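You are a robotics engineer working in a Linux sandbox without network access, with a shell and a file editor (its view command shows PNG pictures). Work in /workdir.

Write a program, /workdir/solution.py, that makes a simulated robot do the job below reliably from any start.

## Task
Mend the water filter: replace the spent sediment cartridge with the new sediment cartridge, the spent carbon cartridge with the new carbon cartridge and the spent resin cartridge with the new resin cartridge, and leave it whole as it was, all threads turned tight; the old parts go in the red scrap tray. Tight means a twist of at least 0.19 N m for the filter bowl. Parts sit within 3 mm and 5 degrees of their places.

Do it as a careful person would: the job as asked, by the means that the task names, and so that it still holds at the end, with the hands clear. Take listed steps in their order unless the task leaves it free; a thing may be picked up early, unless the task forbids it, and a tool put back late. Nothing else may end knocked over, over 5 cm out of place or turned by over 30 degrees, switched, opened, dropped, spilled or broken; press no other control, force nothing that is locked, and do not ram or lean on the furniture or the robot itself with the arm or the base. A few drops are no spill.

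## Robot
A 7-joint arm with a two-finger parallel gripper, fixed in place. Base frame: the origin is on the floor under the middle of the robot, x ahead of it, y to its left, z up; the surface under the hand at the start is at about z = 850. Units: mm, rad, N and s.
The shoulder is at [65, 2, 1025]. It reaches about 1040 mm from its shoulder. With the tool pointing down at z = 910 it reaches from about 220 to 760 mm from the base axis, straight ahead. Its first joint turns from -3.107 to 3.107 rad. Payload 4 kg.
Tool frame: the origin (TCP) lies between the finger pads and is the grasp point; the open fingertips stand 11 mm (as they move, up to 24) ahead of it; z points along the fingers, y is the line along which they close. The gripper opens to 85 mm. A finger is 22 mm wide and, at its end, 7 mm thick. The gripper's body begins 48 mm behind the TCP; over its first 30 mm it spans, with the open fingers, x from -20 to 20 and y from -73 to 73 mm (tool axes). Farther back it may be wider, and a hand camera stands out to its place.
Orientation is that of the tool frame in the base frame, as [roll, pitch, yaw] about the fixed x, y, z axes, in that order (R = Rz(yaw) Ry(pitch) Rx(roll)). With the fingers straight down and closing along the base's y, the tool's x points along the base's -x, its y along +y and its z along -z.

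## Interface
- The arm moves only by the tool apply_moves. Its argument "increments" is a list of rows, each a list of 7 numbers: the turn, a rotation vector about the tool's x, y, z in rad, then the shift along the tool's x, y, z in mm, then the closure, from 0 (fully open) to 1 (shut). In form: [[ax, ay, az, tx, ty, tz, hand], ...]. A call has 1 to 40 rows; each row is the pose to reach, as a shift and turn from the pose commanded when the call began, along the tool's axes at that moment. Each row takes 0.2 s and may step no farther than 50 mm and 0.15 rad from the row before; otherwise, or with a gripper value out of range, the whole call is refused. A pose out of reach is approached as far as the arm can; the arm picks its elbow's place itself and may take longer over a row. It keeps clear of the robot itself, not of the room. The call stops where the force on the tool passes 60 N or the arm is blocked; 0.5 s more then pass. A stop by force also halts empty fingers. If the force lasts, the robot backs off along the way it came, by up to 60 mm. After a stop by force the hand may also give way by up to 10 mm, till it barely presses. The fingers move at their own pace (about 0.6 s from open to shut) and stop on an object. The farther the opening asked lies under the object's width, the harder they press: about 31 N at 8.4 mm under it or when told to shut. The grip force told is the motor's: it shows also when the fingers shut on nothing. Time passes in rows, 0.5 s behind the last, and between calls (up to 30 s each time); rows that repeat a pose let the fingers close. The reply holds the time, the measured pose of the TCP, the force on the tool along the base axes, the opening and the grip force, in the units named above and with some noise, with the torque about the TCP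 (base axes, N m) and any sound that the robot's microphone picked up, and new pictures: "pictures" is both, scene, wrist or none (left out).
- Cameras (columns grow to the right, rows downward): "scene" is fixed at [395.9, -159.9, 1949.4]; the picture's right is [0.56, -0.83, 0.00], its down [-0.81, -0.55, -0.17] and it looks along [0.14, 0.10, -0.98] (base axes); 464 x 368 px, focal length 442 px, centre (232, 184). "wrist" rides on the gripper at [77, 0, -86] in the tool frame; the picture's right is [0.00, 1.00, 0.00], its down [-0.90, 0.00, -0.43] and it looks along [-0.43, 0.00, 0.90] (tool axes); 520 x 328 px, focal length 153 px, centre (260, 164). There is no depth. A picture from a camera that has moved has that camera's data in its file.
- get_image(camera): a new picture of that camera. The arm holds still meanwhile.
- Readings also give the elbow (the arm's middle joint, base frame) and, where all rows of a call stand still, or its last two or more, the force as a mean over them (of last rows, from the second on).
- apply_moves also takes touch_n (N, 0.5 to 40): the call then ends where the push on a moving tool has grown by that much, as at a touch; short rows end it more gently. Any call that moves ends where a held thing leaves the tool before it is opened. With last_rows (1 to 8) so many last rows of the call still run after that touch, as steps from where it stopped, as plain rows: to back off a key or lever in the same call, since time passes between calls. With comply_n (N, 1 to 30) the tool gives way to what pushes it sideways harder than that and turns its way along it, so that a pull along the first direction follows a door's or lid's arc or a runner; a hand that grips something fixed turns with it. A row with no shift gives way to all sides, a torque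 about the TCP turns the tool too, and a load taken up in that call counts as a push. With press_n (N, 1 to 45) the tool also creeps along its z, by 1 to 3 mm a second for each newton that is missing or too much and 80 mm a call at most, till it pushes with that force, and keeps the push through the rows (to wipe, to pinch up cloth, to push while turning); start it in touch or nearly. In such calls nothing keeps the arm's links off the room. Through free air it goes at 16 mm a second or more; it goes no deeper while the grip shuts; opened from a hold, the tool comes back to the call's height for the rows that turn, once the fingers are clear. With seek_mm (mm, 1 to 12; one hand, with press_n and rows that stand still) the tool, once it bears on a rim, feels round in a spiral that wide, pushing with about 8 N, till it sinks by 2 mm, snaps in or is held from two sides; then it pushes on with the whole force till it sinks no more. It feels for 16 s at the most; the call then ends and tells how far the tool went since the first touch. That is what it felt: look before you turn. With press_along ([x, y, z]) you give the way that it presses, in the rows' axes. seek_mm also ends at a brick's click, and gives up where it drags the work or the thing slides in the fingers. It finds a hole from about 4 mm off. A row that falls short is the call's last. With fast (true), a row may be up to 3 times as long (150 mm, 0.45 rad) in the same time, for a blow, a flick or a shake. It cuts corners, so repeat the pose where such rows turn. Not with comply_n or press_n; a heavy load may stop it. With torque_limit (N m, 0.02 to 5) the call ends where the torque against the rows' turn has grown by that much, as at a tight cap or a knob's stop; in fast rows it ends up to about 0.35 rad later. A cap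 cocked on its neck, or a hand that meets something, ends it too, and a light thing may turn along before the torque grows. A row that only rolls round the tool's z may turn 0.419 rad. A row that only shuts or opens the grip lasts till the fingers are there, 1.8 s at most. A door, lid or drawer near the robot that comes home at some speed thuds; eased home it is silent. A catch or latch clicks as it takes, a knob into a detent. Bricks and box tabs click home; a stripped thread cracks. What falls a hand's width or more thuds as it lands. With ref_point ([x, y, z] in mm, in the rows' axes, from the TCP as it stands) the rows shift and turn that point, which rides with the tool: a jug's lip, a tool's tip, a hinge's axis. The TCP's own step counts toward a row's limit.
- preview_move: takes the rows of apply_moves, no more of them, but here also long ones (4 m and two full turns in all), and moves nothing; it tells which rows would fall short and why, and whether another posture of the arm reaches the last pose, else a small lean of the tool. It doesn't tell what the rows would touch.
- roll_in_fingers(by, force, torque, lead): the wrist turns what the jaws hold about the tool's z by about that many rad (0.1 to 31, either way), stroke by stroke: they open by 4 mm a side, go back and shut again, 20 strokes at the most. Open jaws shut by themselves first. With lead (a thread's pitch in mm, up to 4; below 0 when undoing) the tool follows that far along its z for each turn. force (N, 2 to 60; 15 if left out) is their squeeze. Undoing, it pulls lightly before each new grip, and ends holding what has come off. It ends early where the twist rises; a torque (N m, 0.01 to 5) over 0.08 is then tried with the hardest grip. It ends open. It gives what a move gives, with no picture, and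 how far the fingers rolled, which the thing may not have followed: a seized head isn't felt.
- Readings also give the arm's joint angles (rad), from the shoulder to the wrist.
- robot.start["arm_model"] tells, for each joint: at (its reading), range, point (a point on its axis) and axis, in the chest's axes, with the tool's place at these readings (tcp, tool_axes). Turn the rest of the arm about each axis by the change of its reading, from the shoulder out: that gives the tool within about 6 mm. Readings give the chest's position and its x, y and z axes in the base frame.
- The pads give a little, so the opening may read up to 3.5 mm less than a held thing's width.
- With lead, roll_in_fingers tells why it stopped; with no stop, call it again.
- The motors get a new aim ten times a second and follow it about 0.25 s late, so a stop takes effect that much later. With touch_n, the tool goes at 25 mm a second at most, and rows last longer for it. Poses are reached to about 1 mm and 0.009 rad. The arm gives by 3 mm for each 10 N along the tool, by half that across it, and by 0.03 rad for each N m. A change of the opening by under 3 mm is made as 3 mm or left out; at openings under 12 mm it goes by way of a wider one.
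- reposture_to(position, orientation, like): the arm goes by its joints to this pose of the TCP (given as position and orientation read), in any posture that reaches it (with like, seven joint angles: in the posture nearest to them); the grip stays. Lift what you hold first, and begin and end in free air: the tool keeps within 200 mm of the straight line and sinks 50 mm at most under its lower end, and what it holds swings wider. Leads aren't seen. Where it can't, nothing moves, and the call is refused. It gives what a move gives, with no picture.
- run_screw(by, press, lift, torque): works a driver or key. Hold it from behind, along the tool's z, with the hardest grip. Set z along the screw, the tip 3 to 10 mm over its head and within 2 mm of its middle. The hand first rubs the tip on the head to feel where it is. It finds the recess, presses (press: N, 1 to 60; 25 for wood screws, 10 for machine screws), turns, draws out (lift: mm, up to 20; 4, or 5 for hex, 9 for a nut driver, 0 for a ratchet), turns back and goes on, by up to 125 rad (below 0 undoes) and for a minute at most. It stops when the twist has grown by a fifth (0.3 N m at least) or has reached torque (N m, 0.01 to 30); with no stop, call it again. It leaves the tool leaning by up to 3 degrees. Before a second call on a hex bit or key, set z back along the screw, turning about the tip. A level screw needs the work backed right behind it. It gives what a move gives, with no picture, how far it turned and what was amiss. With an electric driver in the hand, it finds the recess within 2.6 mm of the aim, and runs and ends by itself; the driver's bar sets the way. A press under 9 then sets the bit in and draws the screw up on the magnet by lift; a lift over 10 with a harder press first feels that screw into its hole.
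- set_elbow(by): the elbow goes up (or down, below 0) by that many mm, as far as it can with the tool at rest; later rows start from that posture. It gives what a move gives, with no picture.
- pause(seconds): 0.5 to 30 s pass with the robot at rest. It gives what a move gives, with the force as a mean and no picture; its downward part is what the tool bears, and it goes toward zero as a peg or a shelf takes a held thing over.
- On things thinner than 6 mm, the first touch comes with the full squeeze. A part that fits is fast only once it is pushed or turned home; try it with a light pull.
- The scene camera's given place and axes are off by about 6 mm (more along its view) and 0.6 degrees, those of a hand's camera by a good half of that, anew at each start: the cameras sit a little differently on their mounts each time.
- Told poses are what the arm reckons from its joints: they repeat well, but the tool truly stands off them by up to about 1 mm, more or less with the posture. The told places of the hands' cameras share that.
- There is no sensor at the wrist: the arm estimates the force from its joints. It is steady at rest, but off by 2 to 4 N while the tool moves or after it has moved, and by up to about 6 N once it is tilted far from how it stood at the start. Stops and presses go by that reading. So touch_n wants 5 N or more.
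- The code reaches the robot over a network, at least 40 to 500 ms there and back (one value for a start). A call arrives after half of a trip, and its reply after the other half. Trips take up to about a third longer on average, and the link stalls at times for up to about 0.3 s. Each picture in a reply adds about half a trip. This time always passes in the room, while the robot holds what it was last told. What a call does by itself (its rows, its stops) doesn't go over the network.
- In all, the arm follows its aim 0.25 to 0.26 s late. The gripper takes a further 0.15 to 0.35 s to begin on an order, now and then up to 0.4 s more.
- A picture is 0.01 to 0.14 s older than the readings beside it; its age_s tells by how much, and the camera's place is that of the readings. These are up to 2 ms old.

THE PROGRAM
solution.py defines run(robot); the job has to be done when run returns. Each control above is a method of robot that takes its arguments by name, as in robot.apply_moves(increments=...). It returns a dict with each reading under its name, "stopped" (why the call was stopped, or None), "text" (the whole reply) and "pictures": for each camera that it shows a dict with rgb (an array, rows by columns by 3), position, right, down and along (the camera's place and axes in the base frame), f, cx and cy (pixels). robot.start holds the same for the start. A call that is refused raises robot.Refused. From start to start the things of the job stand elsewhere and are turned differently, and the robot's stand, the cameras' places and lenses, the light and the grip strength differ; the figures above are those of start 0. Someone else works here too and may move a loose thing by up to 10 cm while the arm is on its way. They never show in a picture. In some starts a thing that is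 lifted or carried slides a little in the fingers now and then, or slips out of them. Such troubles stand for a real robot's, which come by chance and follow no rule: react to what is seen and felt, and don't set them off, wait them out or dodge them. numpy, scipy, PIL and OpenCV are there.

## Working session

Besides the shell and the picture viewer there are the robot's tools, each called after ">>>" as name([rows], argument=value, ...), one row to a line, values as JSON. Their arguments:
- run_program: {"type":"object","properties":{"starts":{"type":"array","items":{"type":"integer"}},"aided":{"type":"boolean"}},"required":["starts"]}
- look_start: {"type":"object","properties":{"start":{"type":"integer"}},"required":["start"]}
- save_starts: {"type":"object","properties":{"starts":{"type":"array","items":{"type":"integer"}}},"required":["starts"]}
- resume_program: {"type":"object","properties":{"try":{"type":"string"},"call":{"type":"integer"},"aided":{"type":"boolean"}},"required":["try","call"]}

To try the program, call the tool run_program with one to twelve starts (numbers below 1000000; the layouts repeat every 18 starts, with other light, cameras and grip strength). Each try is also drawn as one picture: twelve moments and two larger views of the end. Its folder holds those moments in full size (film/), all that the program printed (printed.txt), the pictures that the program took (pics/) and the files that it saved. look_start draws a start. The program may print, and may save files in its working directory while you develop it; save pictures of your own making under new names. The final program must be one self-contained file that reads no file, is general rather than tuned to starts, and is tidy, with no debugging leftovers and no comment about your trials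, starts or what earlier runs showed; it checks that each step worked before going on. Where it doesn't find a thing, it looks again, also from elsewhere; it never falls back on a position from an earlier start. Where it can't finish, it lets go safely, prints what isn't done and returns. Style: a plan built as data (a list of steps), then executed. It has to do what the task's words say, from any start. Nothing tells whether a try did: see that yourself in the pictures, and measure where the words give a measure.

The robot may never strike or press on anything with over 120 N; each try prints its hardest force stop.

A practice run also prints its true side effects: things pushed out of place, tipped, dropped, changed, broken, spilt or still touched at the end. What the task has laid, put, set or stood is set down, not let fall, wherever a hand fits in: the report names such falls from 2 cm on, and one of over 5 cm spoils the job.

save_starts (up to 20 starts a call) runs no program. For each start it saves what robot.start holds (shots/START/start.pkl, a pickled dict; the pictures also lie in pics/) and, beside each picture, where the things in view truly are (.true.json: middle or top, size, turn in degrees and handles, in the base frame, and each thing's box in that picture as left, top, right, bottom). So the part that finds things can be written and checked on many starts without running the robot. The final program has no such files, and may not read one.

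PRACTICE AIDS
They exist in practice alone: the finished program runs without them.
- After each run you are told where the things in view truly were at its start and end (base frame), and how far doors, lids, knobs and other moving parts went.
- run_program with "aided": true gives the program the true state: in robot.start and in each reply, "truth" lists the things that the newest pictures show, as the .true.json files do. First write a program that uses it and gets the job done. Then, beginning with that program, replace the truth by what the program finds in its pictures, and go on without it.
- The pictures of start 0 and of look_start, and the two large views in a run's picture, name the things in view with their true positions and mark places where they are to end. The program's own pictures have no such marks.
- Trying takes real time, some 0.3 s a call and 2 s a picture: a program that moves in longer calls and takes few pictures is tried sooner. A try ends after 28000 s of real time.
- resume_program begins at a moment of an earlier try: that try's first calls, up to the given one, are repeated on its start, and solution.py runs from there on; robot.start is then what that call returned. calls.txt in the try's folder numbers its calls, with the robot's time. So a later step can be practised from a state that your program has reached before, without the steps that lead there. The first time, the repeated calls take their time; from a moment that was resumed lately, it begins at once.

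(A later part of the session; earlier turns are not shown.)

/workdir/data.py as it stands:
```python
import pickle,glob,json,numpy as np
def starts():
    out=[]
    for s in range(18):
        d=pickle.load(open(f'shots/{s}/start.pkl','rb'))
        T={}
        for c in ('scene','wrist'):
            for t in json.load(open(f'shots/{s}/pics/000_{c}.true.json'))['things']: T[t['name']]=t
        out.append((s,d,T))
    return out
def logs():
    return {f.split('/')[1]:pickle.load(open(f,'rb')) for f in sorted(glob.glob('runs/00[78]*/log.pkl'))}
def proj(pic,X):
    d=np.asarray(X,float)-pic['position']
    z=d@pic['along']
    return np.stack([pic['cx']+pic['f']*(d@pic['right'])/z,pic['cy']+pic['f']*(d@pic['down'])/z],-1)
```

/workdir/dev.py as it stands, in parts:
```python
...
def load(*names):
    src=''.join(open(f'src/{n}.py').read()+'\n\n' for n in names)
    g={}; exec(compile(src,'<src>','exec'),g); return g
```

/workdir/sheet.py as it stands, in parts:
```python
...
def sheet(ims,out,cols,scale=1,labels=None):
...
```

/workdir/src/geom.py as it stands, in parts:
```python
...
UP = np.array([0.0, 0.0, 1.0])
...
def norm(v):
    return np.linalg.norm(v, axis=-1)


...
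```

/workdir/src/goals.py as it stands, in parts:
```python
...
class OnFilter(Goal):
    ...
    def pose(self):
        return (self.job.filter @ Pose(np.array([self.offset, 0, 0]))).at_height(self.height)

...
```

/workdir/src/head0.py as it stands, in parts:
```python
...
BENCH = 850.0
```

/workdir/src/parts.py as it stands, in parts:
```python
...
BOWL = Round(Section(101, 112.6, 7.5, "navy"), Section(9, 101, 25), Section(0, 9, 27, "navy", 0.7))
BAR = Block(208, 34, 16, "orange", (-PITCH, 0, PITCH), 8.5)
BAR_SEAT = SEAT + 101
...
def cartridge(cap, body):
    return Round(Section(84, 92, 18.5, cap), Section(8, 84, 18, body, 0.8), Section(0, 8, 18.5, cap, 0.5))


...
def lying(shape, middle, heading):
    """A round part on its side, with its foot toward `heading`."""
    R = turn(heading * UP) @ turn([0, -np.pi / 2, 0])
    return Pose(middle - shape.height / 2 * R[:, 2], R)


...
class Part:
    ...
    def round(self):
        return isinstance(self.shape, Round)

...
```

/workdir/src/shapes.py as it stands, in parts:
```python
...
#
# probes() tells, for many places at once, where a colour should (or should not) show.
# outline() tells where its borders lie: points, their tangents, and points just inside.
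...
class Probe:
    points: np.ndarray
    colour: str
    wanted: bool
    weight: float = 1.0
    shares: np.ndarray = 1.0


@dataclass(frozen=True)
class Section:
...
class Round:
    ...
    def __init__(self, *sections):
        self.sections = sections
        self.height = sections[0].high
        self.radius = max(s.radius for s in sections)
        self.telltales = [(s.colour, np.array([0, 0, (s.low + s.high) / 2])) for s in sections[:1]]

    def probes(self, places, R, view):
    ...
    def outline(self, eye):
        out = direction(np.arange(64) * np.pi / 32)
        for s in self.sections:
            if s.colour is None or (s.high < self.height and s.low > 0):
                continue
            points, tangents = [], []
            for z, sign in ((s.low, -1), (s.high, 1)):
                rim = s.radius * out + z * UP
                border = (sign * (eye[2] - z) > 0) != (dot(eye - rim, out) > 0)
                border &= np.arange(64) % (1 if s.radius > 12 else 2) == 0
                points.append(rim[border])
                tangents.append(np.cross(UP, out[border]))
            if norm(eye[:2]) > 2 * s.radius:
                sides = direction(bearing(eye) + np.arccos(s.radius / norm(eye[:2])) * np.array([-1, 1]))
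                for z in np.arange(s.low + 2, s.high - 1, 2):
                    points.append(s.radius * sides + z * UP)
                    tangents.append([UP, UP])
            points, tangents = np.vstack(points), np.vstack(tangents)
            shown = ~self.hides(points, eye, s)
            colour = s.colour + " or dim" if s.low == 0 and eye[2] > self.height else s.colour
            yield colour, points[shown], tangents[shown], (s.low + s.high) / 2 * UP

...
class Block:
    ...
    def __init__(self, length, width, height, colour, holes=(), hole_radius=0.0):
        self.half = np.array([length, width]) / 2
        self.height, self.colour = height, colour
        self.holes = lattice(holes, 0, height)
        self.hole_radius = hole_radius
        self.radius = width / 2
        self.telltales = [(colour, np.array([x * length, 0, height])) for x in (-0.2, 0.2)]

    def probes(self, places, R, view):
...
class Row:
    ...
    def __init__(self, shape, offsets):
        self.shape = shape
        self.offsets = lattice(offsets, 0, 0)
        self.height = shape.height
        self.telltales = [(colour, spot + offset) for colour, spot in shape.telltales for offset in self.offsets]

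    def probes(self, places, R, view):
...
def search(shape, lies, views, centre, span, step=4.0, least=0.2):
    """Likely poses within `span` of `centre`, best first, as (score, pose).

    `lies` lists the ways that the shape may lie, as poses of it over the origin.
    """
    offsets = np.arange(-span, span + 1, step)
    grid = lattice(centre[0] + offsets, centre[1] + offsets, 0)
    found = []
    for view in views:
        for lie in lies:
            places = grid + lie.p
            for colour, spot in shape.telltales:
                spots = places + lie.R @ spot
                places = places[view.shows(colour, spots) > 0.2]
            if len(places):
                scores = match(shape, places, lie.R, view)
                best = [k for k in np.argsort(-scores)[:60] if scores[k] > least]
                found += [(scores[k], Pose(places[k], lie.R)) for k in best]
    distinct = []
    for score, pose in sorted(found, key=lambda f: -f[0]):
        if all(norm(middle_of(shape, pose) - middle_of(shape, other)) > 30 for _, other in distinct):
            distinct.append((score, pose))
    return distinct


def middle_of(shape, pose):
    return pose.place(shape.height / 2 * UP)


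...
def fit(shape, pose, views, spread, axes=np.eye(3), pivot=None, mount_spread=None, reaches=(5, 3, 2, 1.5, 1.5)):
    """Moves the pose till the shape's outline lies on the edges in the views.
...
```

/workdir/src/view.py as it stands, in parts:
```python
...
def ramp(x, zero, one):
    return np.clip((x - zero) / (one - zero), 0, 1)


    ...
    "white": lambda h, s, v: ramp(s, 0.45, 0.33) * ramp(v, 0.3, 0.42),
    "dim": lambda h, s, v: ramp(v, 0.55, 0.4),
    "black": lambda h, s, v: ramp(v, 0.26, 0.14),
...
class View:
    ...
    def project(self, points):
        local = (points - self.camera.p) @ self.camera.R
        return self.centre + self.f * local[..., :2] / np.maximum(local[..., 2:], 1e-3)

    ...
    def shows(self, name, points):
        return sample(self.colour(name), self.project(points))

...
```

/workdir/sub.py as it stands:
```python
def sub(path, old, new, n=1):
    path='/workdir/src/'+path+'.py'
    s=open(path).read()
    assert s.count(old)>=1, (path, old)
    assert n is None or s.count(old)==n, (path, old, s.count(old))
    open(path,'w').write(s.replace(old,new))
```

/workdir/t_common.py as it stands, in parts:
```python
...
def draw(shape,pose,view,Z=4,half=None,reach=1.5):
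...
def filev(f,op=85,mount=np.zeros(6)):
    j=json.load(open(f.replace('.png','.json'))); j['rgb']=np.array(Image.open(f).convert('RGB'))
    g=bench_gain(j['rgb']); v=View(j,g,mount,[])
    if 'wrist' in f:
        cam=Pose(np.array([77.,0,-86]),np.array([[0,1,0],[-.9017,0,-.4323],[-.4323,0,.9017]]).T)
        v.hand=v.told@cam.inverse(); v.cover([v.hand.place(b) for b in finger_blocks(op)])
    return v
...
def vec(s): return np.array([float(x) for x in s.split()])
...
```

```bash
cd /workdir && cat sheet.py; python3 - <<'E'
import glob,numpy as np,cv2
from PIL import Image
ims=[]
for run,idx in (('014_start2',(110,111,106)),):
    fs=sorted(glob.glob(f'runs/{run}/pics/*.png'))[2:]
    for k in idx: print(fs[k-1])
fs=sorted(glob.glob(f'runs/014_start2/pics/*.png'))[2:]
a=Image.open(fs[109]).resize((1040,656),Image.BICUBIC)
fs=sorted(glob.glob(f'runs/014_start7/pics/*.png'))[2:]
import subprocess
print(subprocess.run("sed -n '463,500p' runs/014_start7/log.txt | sed -E 's/ q\\[.*\\]//' | cut -c1-200",shell=True,capture_output=True,text=True).stdout)
a.save('v/a.png')
E
```

```text
import numpy as np, cv2
from PIL import Image
def sheet(ims,out,cols,scale=1,labels=None):
    ims=[np.clip(i,0,255).astype(np.uint8) for i in ims]
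    ims=[np.dstack([i]*3) if i.ndim==2 else i for i in ims]
    ims=[cv2.resize(i,None,fx=scale,fy=scale,interpolation=cv2.INTER_CUBIC if scale>1 else cv2.INTER_AREA) if scale!=1 else i.copy() for i in ims]
    w=max(i.shape[1] for i in ims);h=max(i.shape[0] for i in ims)
    rows=(len(ims)+cols-1)//cols
    M=np.zeros((h*rows,w*cols,3),np.uint8)
    for k,i in enumerate(ims):
        if labels: 
            i=np.ascontiguousarray(i); cv2.putText(i,str(labels[k]),(3,13),0,0.45,(0,0,0),3); cv2.putText(i,str(labels[k]),(3,13),0,0.45,(255,255,0),1)
        M[(k//cols)*h:(k//cols)*h+i.shape[0],(k%cols)*w:(k%cols)*w+i.shape[1]]=i
    Image.fromarray(M).save(out)
runs/014_start2/pics/381_wrist.png
runs/014_start2/pics/382_scene.png
runs/014_start2/pics/375_wrist.png
 549.2 arm #329 [504.5 -162.0 1108.5] z[-0.00 0.00 -1.00] o35.6 F[1 1 -1] M0.05 stopped in row 7: the held thing left the tool; the commanded pose is now the measured one  heard: thud
 549.2 mishap it slipped out of the fingers
 549.2 step ===== put the carbon bowl back @329
 550.2 arm #330 [504.3 -161.8 1108.5] z[0.00 0.01 -1.00] o0.0 F[1 1 -1] M0.04  
 552.8 arm #331 [436.1 -137.2 1179.7] z[0.24 -0.09 -0.97] o85.2 F[2 0 -1] M0.13  
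 552.8 view #332 wrist pic 106
 552.8 view #333 scene pic 107
 558.1 arm #334 [488.7 -137.1 1080.4] z[-0.00 -0.00 -1.00] o85.2 F[1 2 -0] M0.01  
 558.1 view #335 wrist pic 108
 558.1 view #336 scene pic 109
 558.1 inspect carbon bowl [('0.73', '[521.1 -144.2 852.0] h0.0'), ('0.61', '[530.1 -144.2 886.0] h0.0'), ('0.43', '[587.3 -223.3 913.0] ax[-0.643 0.766 0.000]')]
 558.1 measure carbon bowl 0.27 18 [521.8 -144.8 851.2] h0.0  ERR[8.8 -51.8 17.5] tilt90
 558.1 measure carbon bowl 0.26 17 [527.0 -144.4 886.0] h0.0  ERR[14.0 -51.4 52.3] tilt90
 559.8 arm #337 [479.5 -136.5 1079.6] z[-0.00 -0.00 -1.00] o85.2 F[2 1 -2] M0.11  
 559.8 view #338 wrist pic 110
 559.8 view #339 scene pic 111
 559.8 inspect carbon bowl [('0.77', '[519.1 -144.2 852.0] h0.0'), ('0.62', '[525.1 -144.2 886.0] h0.0'), ('0.47', '[500.3 -142.3 878.0] ax[0.866 0.500 0.000]')]
 559.8 measure carbon bowl 0.17 11 [517.4 -144.4 851.5] h0.0  ERR[4.4 -51.4 17.8] tilt90
 559.8 measure carbon bowl 0.21 13 [522.7 -144.0 886.3] h0.0  ERR[9.7 -51.0 52.6] tilt90
 562.5 arm #340 [689.0 -260.9 1080.4] z[0.18 -0.07 -0.98] o85.2 F[2 1 -1] M0.14  
 562.5 view #341 wrist pic 112
 562.5 view #342 scene pic 113
 562.5 inspect carbon bowl [('0.29', '[733.0 -285.5 878.0] ax[-0.940 0.342 0.000]'), ('0.27', '[745.0 -291.5 913.0] ax[-0.940 0.342 0.000]'), ('0.24', '[738.5 -220.4 878.0] ax[-0.985 -0.174 0.000]')]
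 562.5 measure carbon bowl 0.12 11 [735.0 -286.0 877.8] ax[-0.940 0.342 -0.006]  ERR[69.1 -22.7 -65.5] tilt0
 562.5 measure carbon bowl 0.13 11 [747.8 -292.4 912.6] ax[-0.939 0.344 -0.005]  ERR[81.9 -29.1 -30.7] tilt0
 566.6 arm #343 [455.2 59.8 1180.4] z[0.25 0.04 -0.97] o85.2 F[1 0 -1] M0.24  
 566.6 view #344 wrist pic 114
 566.6 view #345 scene pic 115
 574.3 arm #346 [649.2 -402.0 1077.5] z[0.23 -0.16 -0.96] o85.2 F[1 -2 -1] M-0.01  
 574.3 view #347 wrist pic 116
 574.3 view #348 scene pic 117
 574.3 inspect carbon bowl []
 576.1 arm #349 [635.7 -365.0 1080.7] z[0.16 -0.10 -0.98] o85.2 F[1 -1 -2] M0.06  
 576.1 view #350 wrist pic 118
 576.1 view #351 scene pic 119
 576.1 inspect carbon bowl []
 577.9 arm #352 [616.2 -401.9 1078.9] z[0.16 -0.12 -0.98] o85.2 F[0 1 1] M-0.08  
 577.9 view #353 wrist pic 120
```

```bash
cd /workdir && python3 - <<'E'
import glob,numpy as np,cv2
from PIL import Image
from sheet import sheet
L=lambda f:np.array(Image.open(f).convert('RGB'))
f2=sorted(glob.glob(f'runs/014_start2/pics/*.png'))[2:]
f7=sorted(glob.glob(f'runs/014_start7/pics/*.png'))[2:]
sheet([L(f2[109]),L(f2[110]),L(f7[107]),L(f7[108])],'v/a.png',2,1.7)
E
```

```text
(no output)
```

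View /workdir/v/a.png

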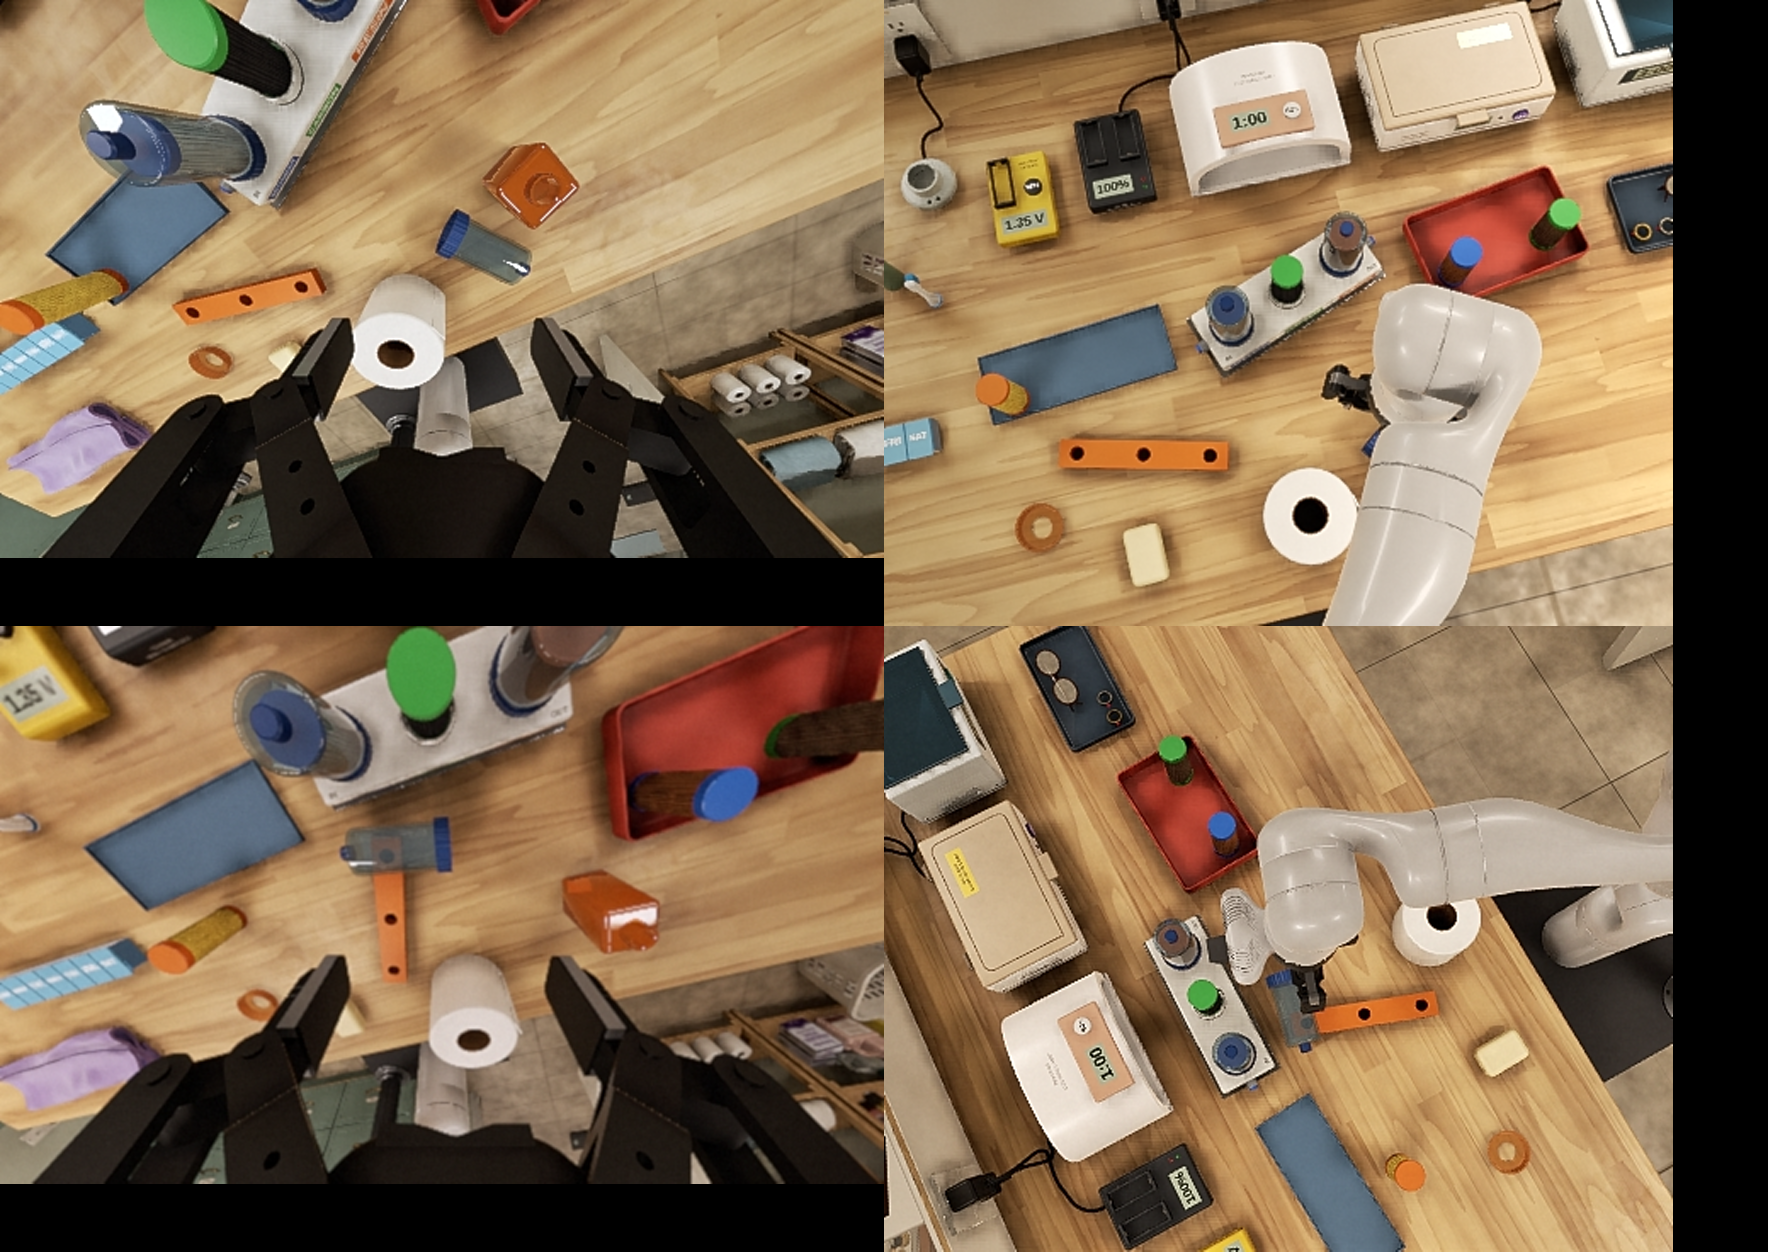

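```bash
cd /workdir && cat > t10.py <<'E'
from t_common import *
import sys
def mount_of(run):
    for l in open(f'runs/{run}/log.txt'):
        if 'MOUNT' in l: return vec(re.search(r'MOUNT \[(.*?)\]',l).group(1))
def pics(run): return sorted(glob.glob(f'runs/{run}/pics/*.png'))[2:]
def crop(v,p,half=45,Z=4):
    u=v.project(np.array(p,float)).astype(int)
    im=cv2.copyMakeBorder(np.clip(v.rgb,0,255).astype(np.uint8),200,200,200,200,cv2.BORDER_CONSTANT)
    u=np.clip(u,-100,600)+200
    return cv2.resize(im[u[1]-half:u[1]+half,u[0]-half:u[0]+half],None,fx=Z,fy=Z,interpolation=cv2.INTER_CUBIC)
if __name__=='__main__':
    ims=[]
    for run,p,idx in (('014_start2',(317,-195,877),(110,118,128,130,132)),('014_start7',(513,-93,890),(106,108,110,112,114))):
        for k in idx:
            v=filev(pics(run)[k-1],85,mount_of(run)); ims.append(crop(v,p,40,4))
    sheet(ims,'v/a.png',5)
E
python3 t10.py
```

```text
(no output)
```

View /workdir/v/a.png

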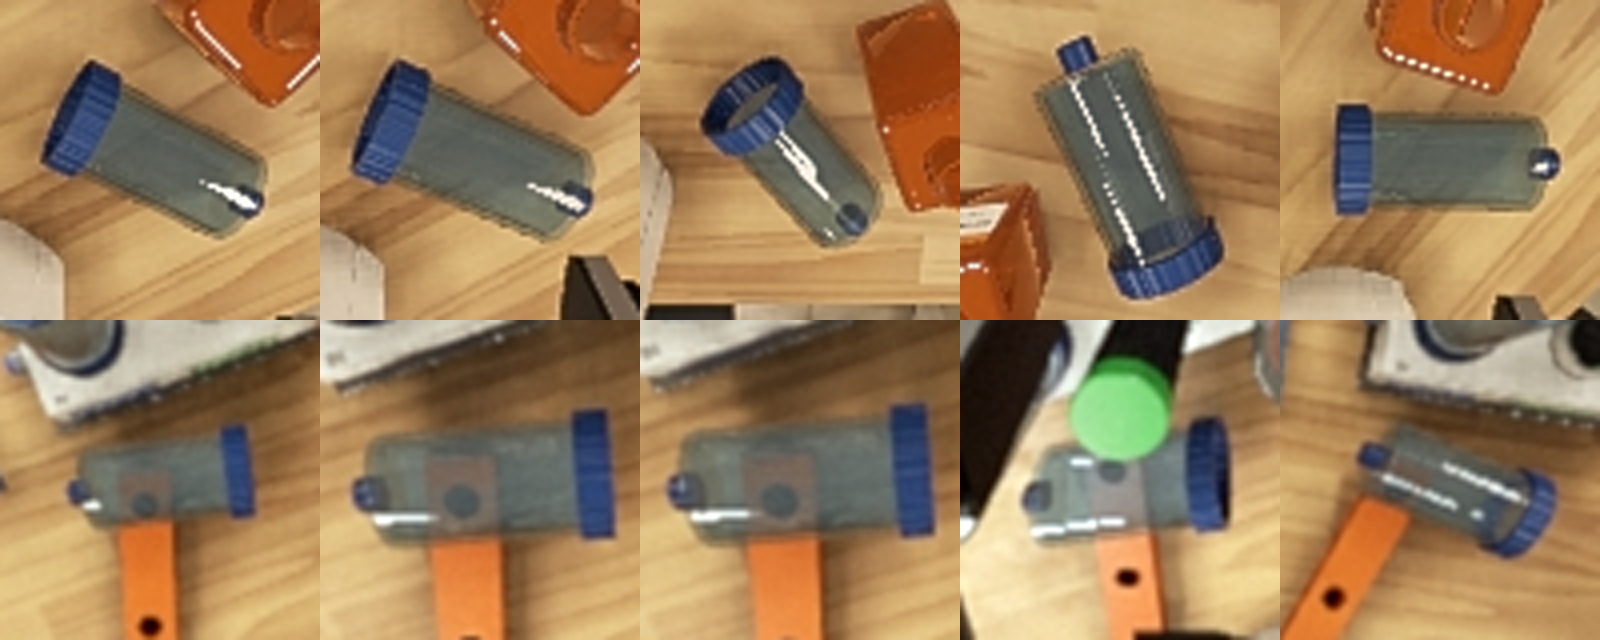

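```bash
cd /workdir && ls runs/014_start2/pics | sed -n '215,222p'; python3 - <<'E'
import pickle,io
class U(pickle.Unpickler):
    def persistent_load(self,n):
        return type(n,(),{}) if n not in('ROBOT','BOWL','BAR') else n
for r,c in (('014_start2',355),('014_start7',402)):
    job,title,truth=U(open(f'runs/{r}/state_{c}.pkl','rb')).load()
    for t in truth:
        if 'bowl' in t['name'] or 'bar' in t['name'] or 'new resin' in t['name']: print(t)
E
python3 - <<'E'
from t10 import *
for run,p,idx in (('014_start2',(317,-195,877),(110,128,130,132,111)),('014_start7',(513,-93,890),(106,108,112,114,109))):
    for k in idx:
        v=filev(pics(run)[k-1],85,mount_of(run)); u=v.project(np.array(p,float)).astype(int)
        h,s,val=[c[u[1]-4:u[1]+5,u[0]-4:u[0]+5] for c in v.hsv]
        print(run,k,[np.percentile(c,[10,50,90]).round(2) for c in (h,s,val)])
E
```

```text
375_wrist.json
375_wrist.png
376_scene.json
376_scene.png
378_wrist.json
378_wrist.png
379_scene.json
379_scene.png
{'name': 'new resin cartridge', 'centre': [506.0, 268.0, 901.0], 'size': [38.0, 38.0, 92.0], 'yaw': -139.0, 'tilt': 0, 'foot_top_z': [855.0, 947.0]}
{'name': 'steady bar', 'centre': [403.0, 121.0, 858.0], 'size': [208.0, 34.0, 16.0], 'yaw': -104.0, 'tilt': 0, 'foot_top_z': [850.0, 866.0]}
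{'name': 'filter bowl', 'centre': [533.0, -20.0, 943.0], 'size': [56.0, 56.0, 113.0], 'yaw': -45.0, 'tilt': 0, 'foot_top_z': [886.0, 999.0]}
{'name': 'filter bowl', 'centre': [317.0, -195.0, 877.0], 'size': [56.0, 56.0, 113.0], 'yaw': -3.0, 'tilt': 92, 'foot_top_z': [846.0, 907.0]}
{'name': 'filter bowl', 'centre': [589.0, -174.0, 943.0], 'size': [56.0, 56.0, 113.0], 'yaw': -70.0, 'tilt': 0, 'foot_top_z': [886.0, 999.0]}
{'name': 'new resin cartridge', 'centre': [486.0, 159.0, 896.0], 'size': [38.0, 38.0, 92.0], 'yaw': 151.0, 'tilt': 0, 'foot_top_z': [850.0, 942.0]}
{'name': 'steady bar', 'centre': [427.0, -47.0, 858.0], 'size': [208.0, 34.0, 16.0], 'yaw': -19.0, 'tilt': 0, 'foot_top_z': [850.0, 866.0]}
{'name': 'filter bowl', 'centre': [613.0, -80.0, 943.0], 'size': [56.0, 56.0, 113.0], 'yaw': -68.0, 'tilt': 0, 'foot_top_z': [886.0, 999.0]}
{'name': 'filter bowl', 'centre': [513.0, -93.0, 890.0], 'size': [56.0, 56.0, 113.0], 'yaw': 167.0, 'tilt': 90, 'foot_top_z': [851.0, 930.0]}
{'name': 'filter bowl', 'centre': [613.0, -244.0, 943.0], 'size': [56.0, 56.0, 113.0], 'yaw': -90.0, 'tilt': 0, 'foot_top_z': [886.0, 999.0]}
014_start2 110 [array([ 93.85, 102.25, 109.32]), array([0.07, 0.08, 0.09]), array([0.37, 0.38, 0.39])]
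014_start2 128 [array([36.58, 50.54, 83.71]), array([0.06, 0.09, 0.1 ]), array([0.38, 0.58, 0.91])]
014_start2 130 [array([ 96.58, 114.81, 133.74]), array([0.05, 0.06, 0.07]), array([0.35, 0.36, 0.45])]
014_start2 132 [array([ 91.66, 100.87, 107.93]), array([0.09, 0.09, 0.1 ]), array([0.38, 0.38, 0.4 ])]
014_start2 111 [array([29.82, 30.7 , 31.75]), array([0.1 , 0.11, 0.14]), array([0.7 , 0.88, 0.91])]
014_start7 106 [array([ 25.76,  37.15, 121.5 ]), array([0.06, 0.13, 0.25]), array([0.37, 0.41, 0.45])]
014_start7 108 [array([24.1 , 26.29, 53.7 ]), array([0.07, 0.17, 0.26]), array([0.37, 0.46, 0.48])]
014_start7 112 [array([ 33.2 ,  46.63, 191.11]), array([0.02, 0.06, 0.1 ]), array([0.42, 0.57, 0.61])]
014_start7 114 [array([ 39.49,  99.6 , 145.66]), array([0.04, 0.06, 0.13]), array([0.39, 0.41, 0.67])]
014_start7 109 [array([29.44, 36.47, 72.86]), array([0.12, 0.22, 0.31]), array([0.43, 0.48, 0.5 ])]
```

```bash
cd /workdir && for f in runs/*/log.txt; do awk -v f=$f '/ step /{s=$0} /left the tool/{print f, $1, substr(s,19,45), $4,$5,$6}' $f; done; grep -l "left the tool" runs/*/printed.txt; ls runs | tr '\n' ' '
```

```text
runs/011_start0/log.txt 220.6 unscrew the sediment bowl and stand it aside [580.3 0.2 1107.5]
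runs/013_start0/log.txt 560.7 put the carbon bowl back @332 [430.9 -299.4 1076.0]
runs/014_start2/log.txt 561.4 put the carbon bowl back @323 [435.2 -116.7 1108.9]
runs/014_start7/log.txt 549.2 put the carbon bowl back @318 [504.5 -162.0 1108.5]
runs/008_start12/printed.txt
002_start0 003_start0 004_start0 005_start0 006_start0 007_start10 007_start12 007_start14 007_start16 007_start2 007_start7 008_start10 008_start12 008_start13 008_start16 008_start3 008_start4 008_start5 008_start7 009_start0 010_start0 011_start0 011_start12 011_start14 011_start3 012_start12 012_start14 012_start3 013_start0 013_start10 013_start12 013_start14 013_start3 014_start1 014_start11 014_start13 014_start15 014_start16 014_start2 014_start4 014_start5 014_start6 014_start7 014_start8 014_start9 
```

```bash
cd /workdir && cp -r src src_014 && python3 - <<'E'
from sub import sub
sub('view','''    "dim": lambda''','''    "grey": lambda h, s, v: ramp(s, 0.38, 0.26) * ramp(v, 0.12, 0.22),
    "dim": lambda''')
sub('shapes','''    weight: float = 1.0


class Round:''','''    weight: float = 1.0
    sharp: bool = True      # whether its outline shows well


class Round:''')
sub('shapes','''        self.telltales = [(s.colour, np.array([0, 0, (s.low + s.high) / 2])) for s in sections[:1]]
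''','''
    def telltales(self, R):
        axis = R[:, 2]
        s = self.sections[0 if axis[2] > 0.95 else -1]
        return [(s.colour, axis * (s.low + s.high) / 2 + (s.radius - 3) * (UP - axis[2] * axis))]
''')
sub('shapes','''            if s.colour is None or (s.high < self.height and s.low > 0):
                continue''','''            if s.colour is None or not s.sharp:
                continue''')
sub('shapes','''        self.telltales = [(colour, np.array([x * length, 0, height])) for x in (-0.2, 0.2)]
''','''
    def telltales(self, R):
        return [(self.colour, R @ [x * self.half[0], 0, self.height]) for x in (-0.4, 0.4)]
''')
sub('shapes','''        self.telltales = [(colour, spot + offset) for colour, spot in shape.telltales for offset in self.offsets]
''','''
    def telltales(self, R):
        return [(colour, spot + R @ offset) for colour, spot in self.shape.telltales(R) for offset in self.offsets]
''')
sub('shapes','''            for colour, spot in shape.telltales:
                spots = places + lie.R @ spot
                places = places[view.shows(colour, spots) > 0.2]''','''            for colour, spot in shape.telltales(lie.R):
                places = places[view.shows(colour, places + spot) > 0.2]''')
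sub('shapes','''# probes() tells''','''# telltales() gives spots that show a colour from wherever they are looked down on.
# probes() tells''')
sub('parts','''BAR = Block''','''FALLEN_BOWL = Round(Section(101, 112.6, 7.5, "navy", 0.3), Section(16, 101, 24, "grey"), Section(0, 16, 28, "navy"))
BAR = Block''')
sub('parts','Section(8, 84, 18, body, 0.8)','Section(8, 84, 18, body, 0.8, sharp=False)')
E
cat > t11.py <<'E'
from t10 import *
ims=[]
for run,p,idx in (('014_start2',(317,-195,877),(106,107,110,128,130,132)),('014_start7',(513,-93,890),(106,107,108,109,112,114))):
    vs=[]
    for k in idx:
        f=pics(run)[k-1]
        v=filev(f,85,mount_of(run) if 'wrist' in f else np.zeros(6)); 
        lies=[lying(BOWL,(z+27)*UP,a) for z in (BENCH+1,BENCH+20) for a in np.arange(36)*np.pi/18]
        t=time.time(); found=search(FALLEN_BOWL,lies,[v],np.array([60,0,0.]),920,step=5,least=0.15); t=time.time()-t
        print(run,k,f[-9:-4],'%.1fs'%t,[('%.2f'%s,(middle_of(BOWL,q)-p).round().tolist()) for s,q in found[:3]])
        near=[q for s,q in found if norm(middle_of(BOWL,q)-p)<50]
        if near:
            F=fit(FALLEN_BOWL,near[0],[v],[5,5,4,.12,.12,.12]); print('     fit %.2f %d'%(F.support,F.count),(middle_of(BOWL,F.pose)-p).round(1),F.pose.axis.round(2))
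            ims.append(draw(FALLEN_BOWL,F.pose,v,4,(40,40)))
            if 'wrist' in f: vs.append(v); last=F.pose
    F=fit(FALLEN_BOWL,last,vs,[10,10,12,.25,.25,.25],reaches=(8,6,5,3,2,1.5)); print('  joint %.2f %d'%(F.support,F.count),(middle_of(BOWL,F.pose)-p).round(1),F.pose.axis.round(2))
sheet(ims,'v/a.png',6,0.8)
E
python3 t11.py
```

```text
014_start2 106 wrist 0.9s [('0.54', [208.0, 160.0, 1.0]), ('0.53', [233.0, 255.0, 1.0]), ('0.49', [238.0, 155.0, 1.0])]
     fit 0.99 153 [-0.6 -1.7 -0.7] [-0.82 -0.57  0.  ]
014_start2 107 scene 0.9s [('0.45', [233.0, 115.0, 20.0]), ('0.45', [203.0, 140.0, 1.0]), ('0.43', [193.0, 170.0, 1.0])]
014_start2 110 wrist 0.7s [('0.52', [-2.0, -5.0, 1.0]), ('0.49', [218.0, 290.0, 1.0]), ('0.45', [228.0, 190.0, 20.0])]
     fit 0.77 157 [-0.1 -0.2  0.2] [-0.82 -0.57 -0.02]
014_start2 128 wrist 0.7s [('0.66', [213.0, 205.0, 1.0]), ('0.64', [208.0, 320.0, 1.0]), ('0.57', [223.0, 300.0, 20.0])]
     fit 0.91 168 [-1.2 -0.1 -2.3] [-0.83 -0.56 -0.03]
014_start2 130 wrist 0.7s [('0.63', [433.0, -495.0, 1.0]), ('0.59', [393.0, -455.0, 20.0]), ('0.57', [-2.0, 0.0, 1.0])]
     fit 0.60 136 [-0.   0.1  0.6] [-0.8  -0.59 -0.09]
014_start2 132 wrist 0.8s [('0.52', [3.0, -5.0, 1.0]), ('0.41', [218.0, 275.0, 1.0]), ('0.40', [203.0, 245.0, 20.0])]
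     fit 0.77 159 [ 0.2 -0.5  0.4] [-0.82 -0.57 -0.02]
  joint 0.78 771 [ 0.1 -0.5  0.2] [-0.82 -0.57 -0.02]
014_start7 106 wrist 0.7s [('0.57', [2.0, 3.0, -12.0]), ('0.53', [77.0, 18.0, 7.0]), ('0.51', [102.0, -12.0, 7.0])]
     fit 0.80 176 [ 1.8  1.5 -9.1] [0.23 0.97 0.05]
014_start7 107 scene 0.6s [('0.66', [-3.0, -2.0, 7.0]), ('0.39', [112.0, -42.0, -12.0]), ('0.36', [77.0, -37.0, -12.0])]
     fit 0.70 166 [-2.9 -3.2  5.5] [ 0.22  0.97 -0.04]
014_start7 108 wrist 0.9s [('0.61', [2.0, -2.0, -12.0]), ('0.54', [117.0, -2.0, -12.0]), ('0.47', [87.0, 8.0, -12.0])]
     fit 0.77 158 [-0.1  1.4 -6.4] [0.24 0.97 0.05]
014_start7 109 scene 0.7s [('0.36', [2.0, -7.0, -12.0]), ('0.36', [112.0, -42.0, -12.0]), ('0.34', [77.0, -37.0, -12.0])]
     fit 0.40 95 [  4.6  -6.1 -12.2] [ 0.03  1.   -0.01]
014_start7 112 wrist 0.7s [('0.57', [-3.0, 8.0, -12.0]), ('0.37', [17.0, -12.0, 7.0]), ('0.27', [97.0, -522.0, 7.0])]
     fit 0.58 109 [ -6.6   5.  -11.6] [ 0.27  0.96 -0.02]
014_start7 114 wrist 0.8s [('0.66', [2.0, -2.0, -12.0]), ('0.46', [102.0, 28.0, 7.0]), ('0.44', [77.0, 8.0, 7.0])]
     fit 0.76 179 [ 0.5 -4.9 -9.6] [0.22 0.97 0.02]
  joint 0.72 582 [ 0.8 -0.   0.1] [0.23 0.97 0.01]
```

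```bash
cd /workdir && cat > t11.py <<'E'
from t10 import *
for run,p,idx in (('014_start2',(317,-195,877),(106,107,110,114,115,128,130)),('014_start7',(513,-93,890),(106,107,108,109,114,115))):
    for k in idx:
        f=pics(run)[k-1]
        v=filev(f,85,mount_of(run) if 'wrist' in f else np.zeros(6)); 
        lies=[lying(BOWL,(z+27)*UP,a) for z in (BENCH+1,BENCH+20) for a in np.arange(36)*np.pi/18]
        found=search(FALLEN_BOWL,lies,[v],np.array([60,0,0.]),920,step=5,least=0.15)[:25]
        t=time.time(); F=[(fit(FALLEN_BOWL,q,[v],[5,5,4,.12,.12,.12]),s,i) for i,(s,q) in enumerate(found)]; t=time.time()-t
        F.sort(key=lambda f:-f[0].support)
        print(run,k,f[-9:-4],'%.1fs'%t,['%d: %.2f/%.2f n%d d%d'%(i,s,f.support,f.count,norm(middle_of(BOWL,f.pose)-p)) for f,s,i in F[:4]])
E
python3 t11.py
```

```text
014_start2 106 wrist 0.4s ['9: 0.31/0.99 n153 d1', '22: 0.15/0.58 n93 d27', '1: 0.53/0.45 n81 d345', '4: 0.46/0.43 n106 d474']
014_start2 107 scene 0.2s ['4: 0.32/0.33 n79 d275', '2: 0.43/0.31 n74 d262', '6: 0.28/0.31 n73 d300', '10: 0.22/0.28 n66 d272']
014_start2 110 wrist 0.3s ['0: 0.52/0.77 n157 d0', '2: 0.45/0.35 n84 d300', '6: 0.32/0.27 n65 d268', '17: 0.16/0.26 n42 d419']
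014_start2 114 wrist 0.2s ['3: 0.38/0.35 n64 d239', '9: 0.20/0.34 n64 d231', '2: 0.42/0.34 n80 d271', '7: 0.23/0.33 n78 d308']
014_start2 115 scene 0.2s ['0: 0.64/0.82 n178 d21', '8: 0.23/0.70 n150 d10', '2: 0.43/0.35 n83 d263', '6: 0.30/0.32 n67 d276']
014_start2 128 wrist 0.4s ['5: 0.38/0.91 n168 d2', '18: 0.21/0.76 n140 d23', '8: 0.36/0.39 n91 d261', '0: 0.66/0.38 n91 d298']
014_start2 130 wrist 0.4s ['2: 0.57/0.60 n136 d0', '3: 0.41/0.44 n100 d468', '21: 0.16/0.37 n40 d206', '4: 0.36/0.34 n76 d429']
014_start7 106 wrist 0.4s ['0: 0.57/0.80 n176 d9', '10: 0.30/0.31 n58 d172', '8: 0.36/0.31 n73 d107', '22: 0.17/0.27 n50 d189']
014_start7 107 scene 0.2s ['0: 0.66/0.70 n166 d6', '1: 0.39/0.41 n83 d116', '4: 0.29/0.30 n71 d90', '2: 0.36/0.30 n63 d89']
014_start7 108 wrist 0.3s ['0: 0.61/0.77 n158 d6', '12: 0.22/0.34 n61 d176', '9: 0.23/0.28 n50 d153', '7: 0.29/0.21 n50 d79']
014_start7 109 scene 0.3s ['0: 0.36/0.40 n95 d14', '1: 0.36/0.39 n79 d117', '5: 0.32/0.31 n68 d100', '8: 0.26/0.29 n70 d90']
014_start7 114 wrist 0.3s ['0: 0.66/0.76 n179 d10', '1: 0.46/0.39 n92 d101', '8: 0.29/0.33 n79 d101', '11: 0.20/0.33 n60 d170']
014_start7 115 scene 0.2s ['0: 0.62/0.76 n180 d13', '1: 0.34/0.37 n75 d117', '7: 0.21/0.30 n63 d78', '4: 0.26/0.29 n69 d90']
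```

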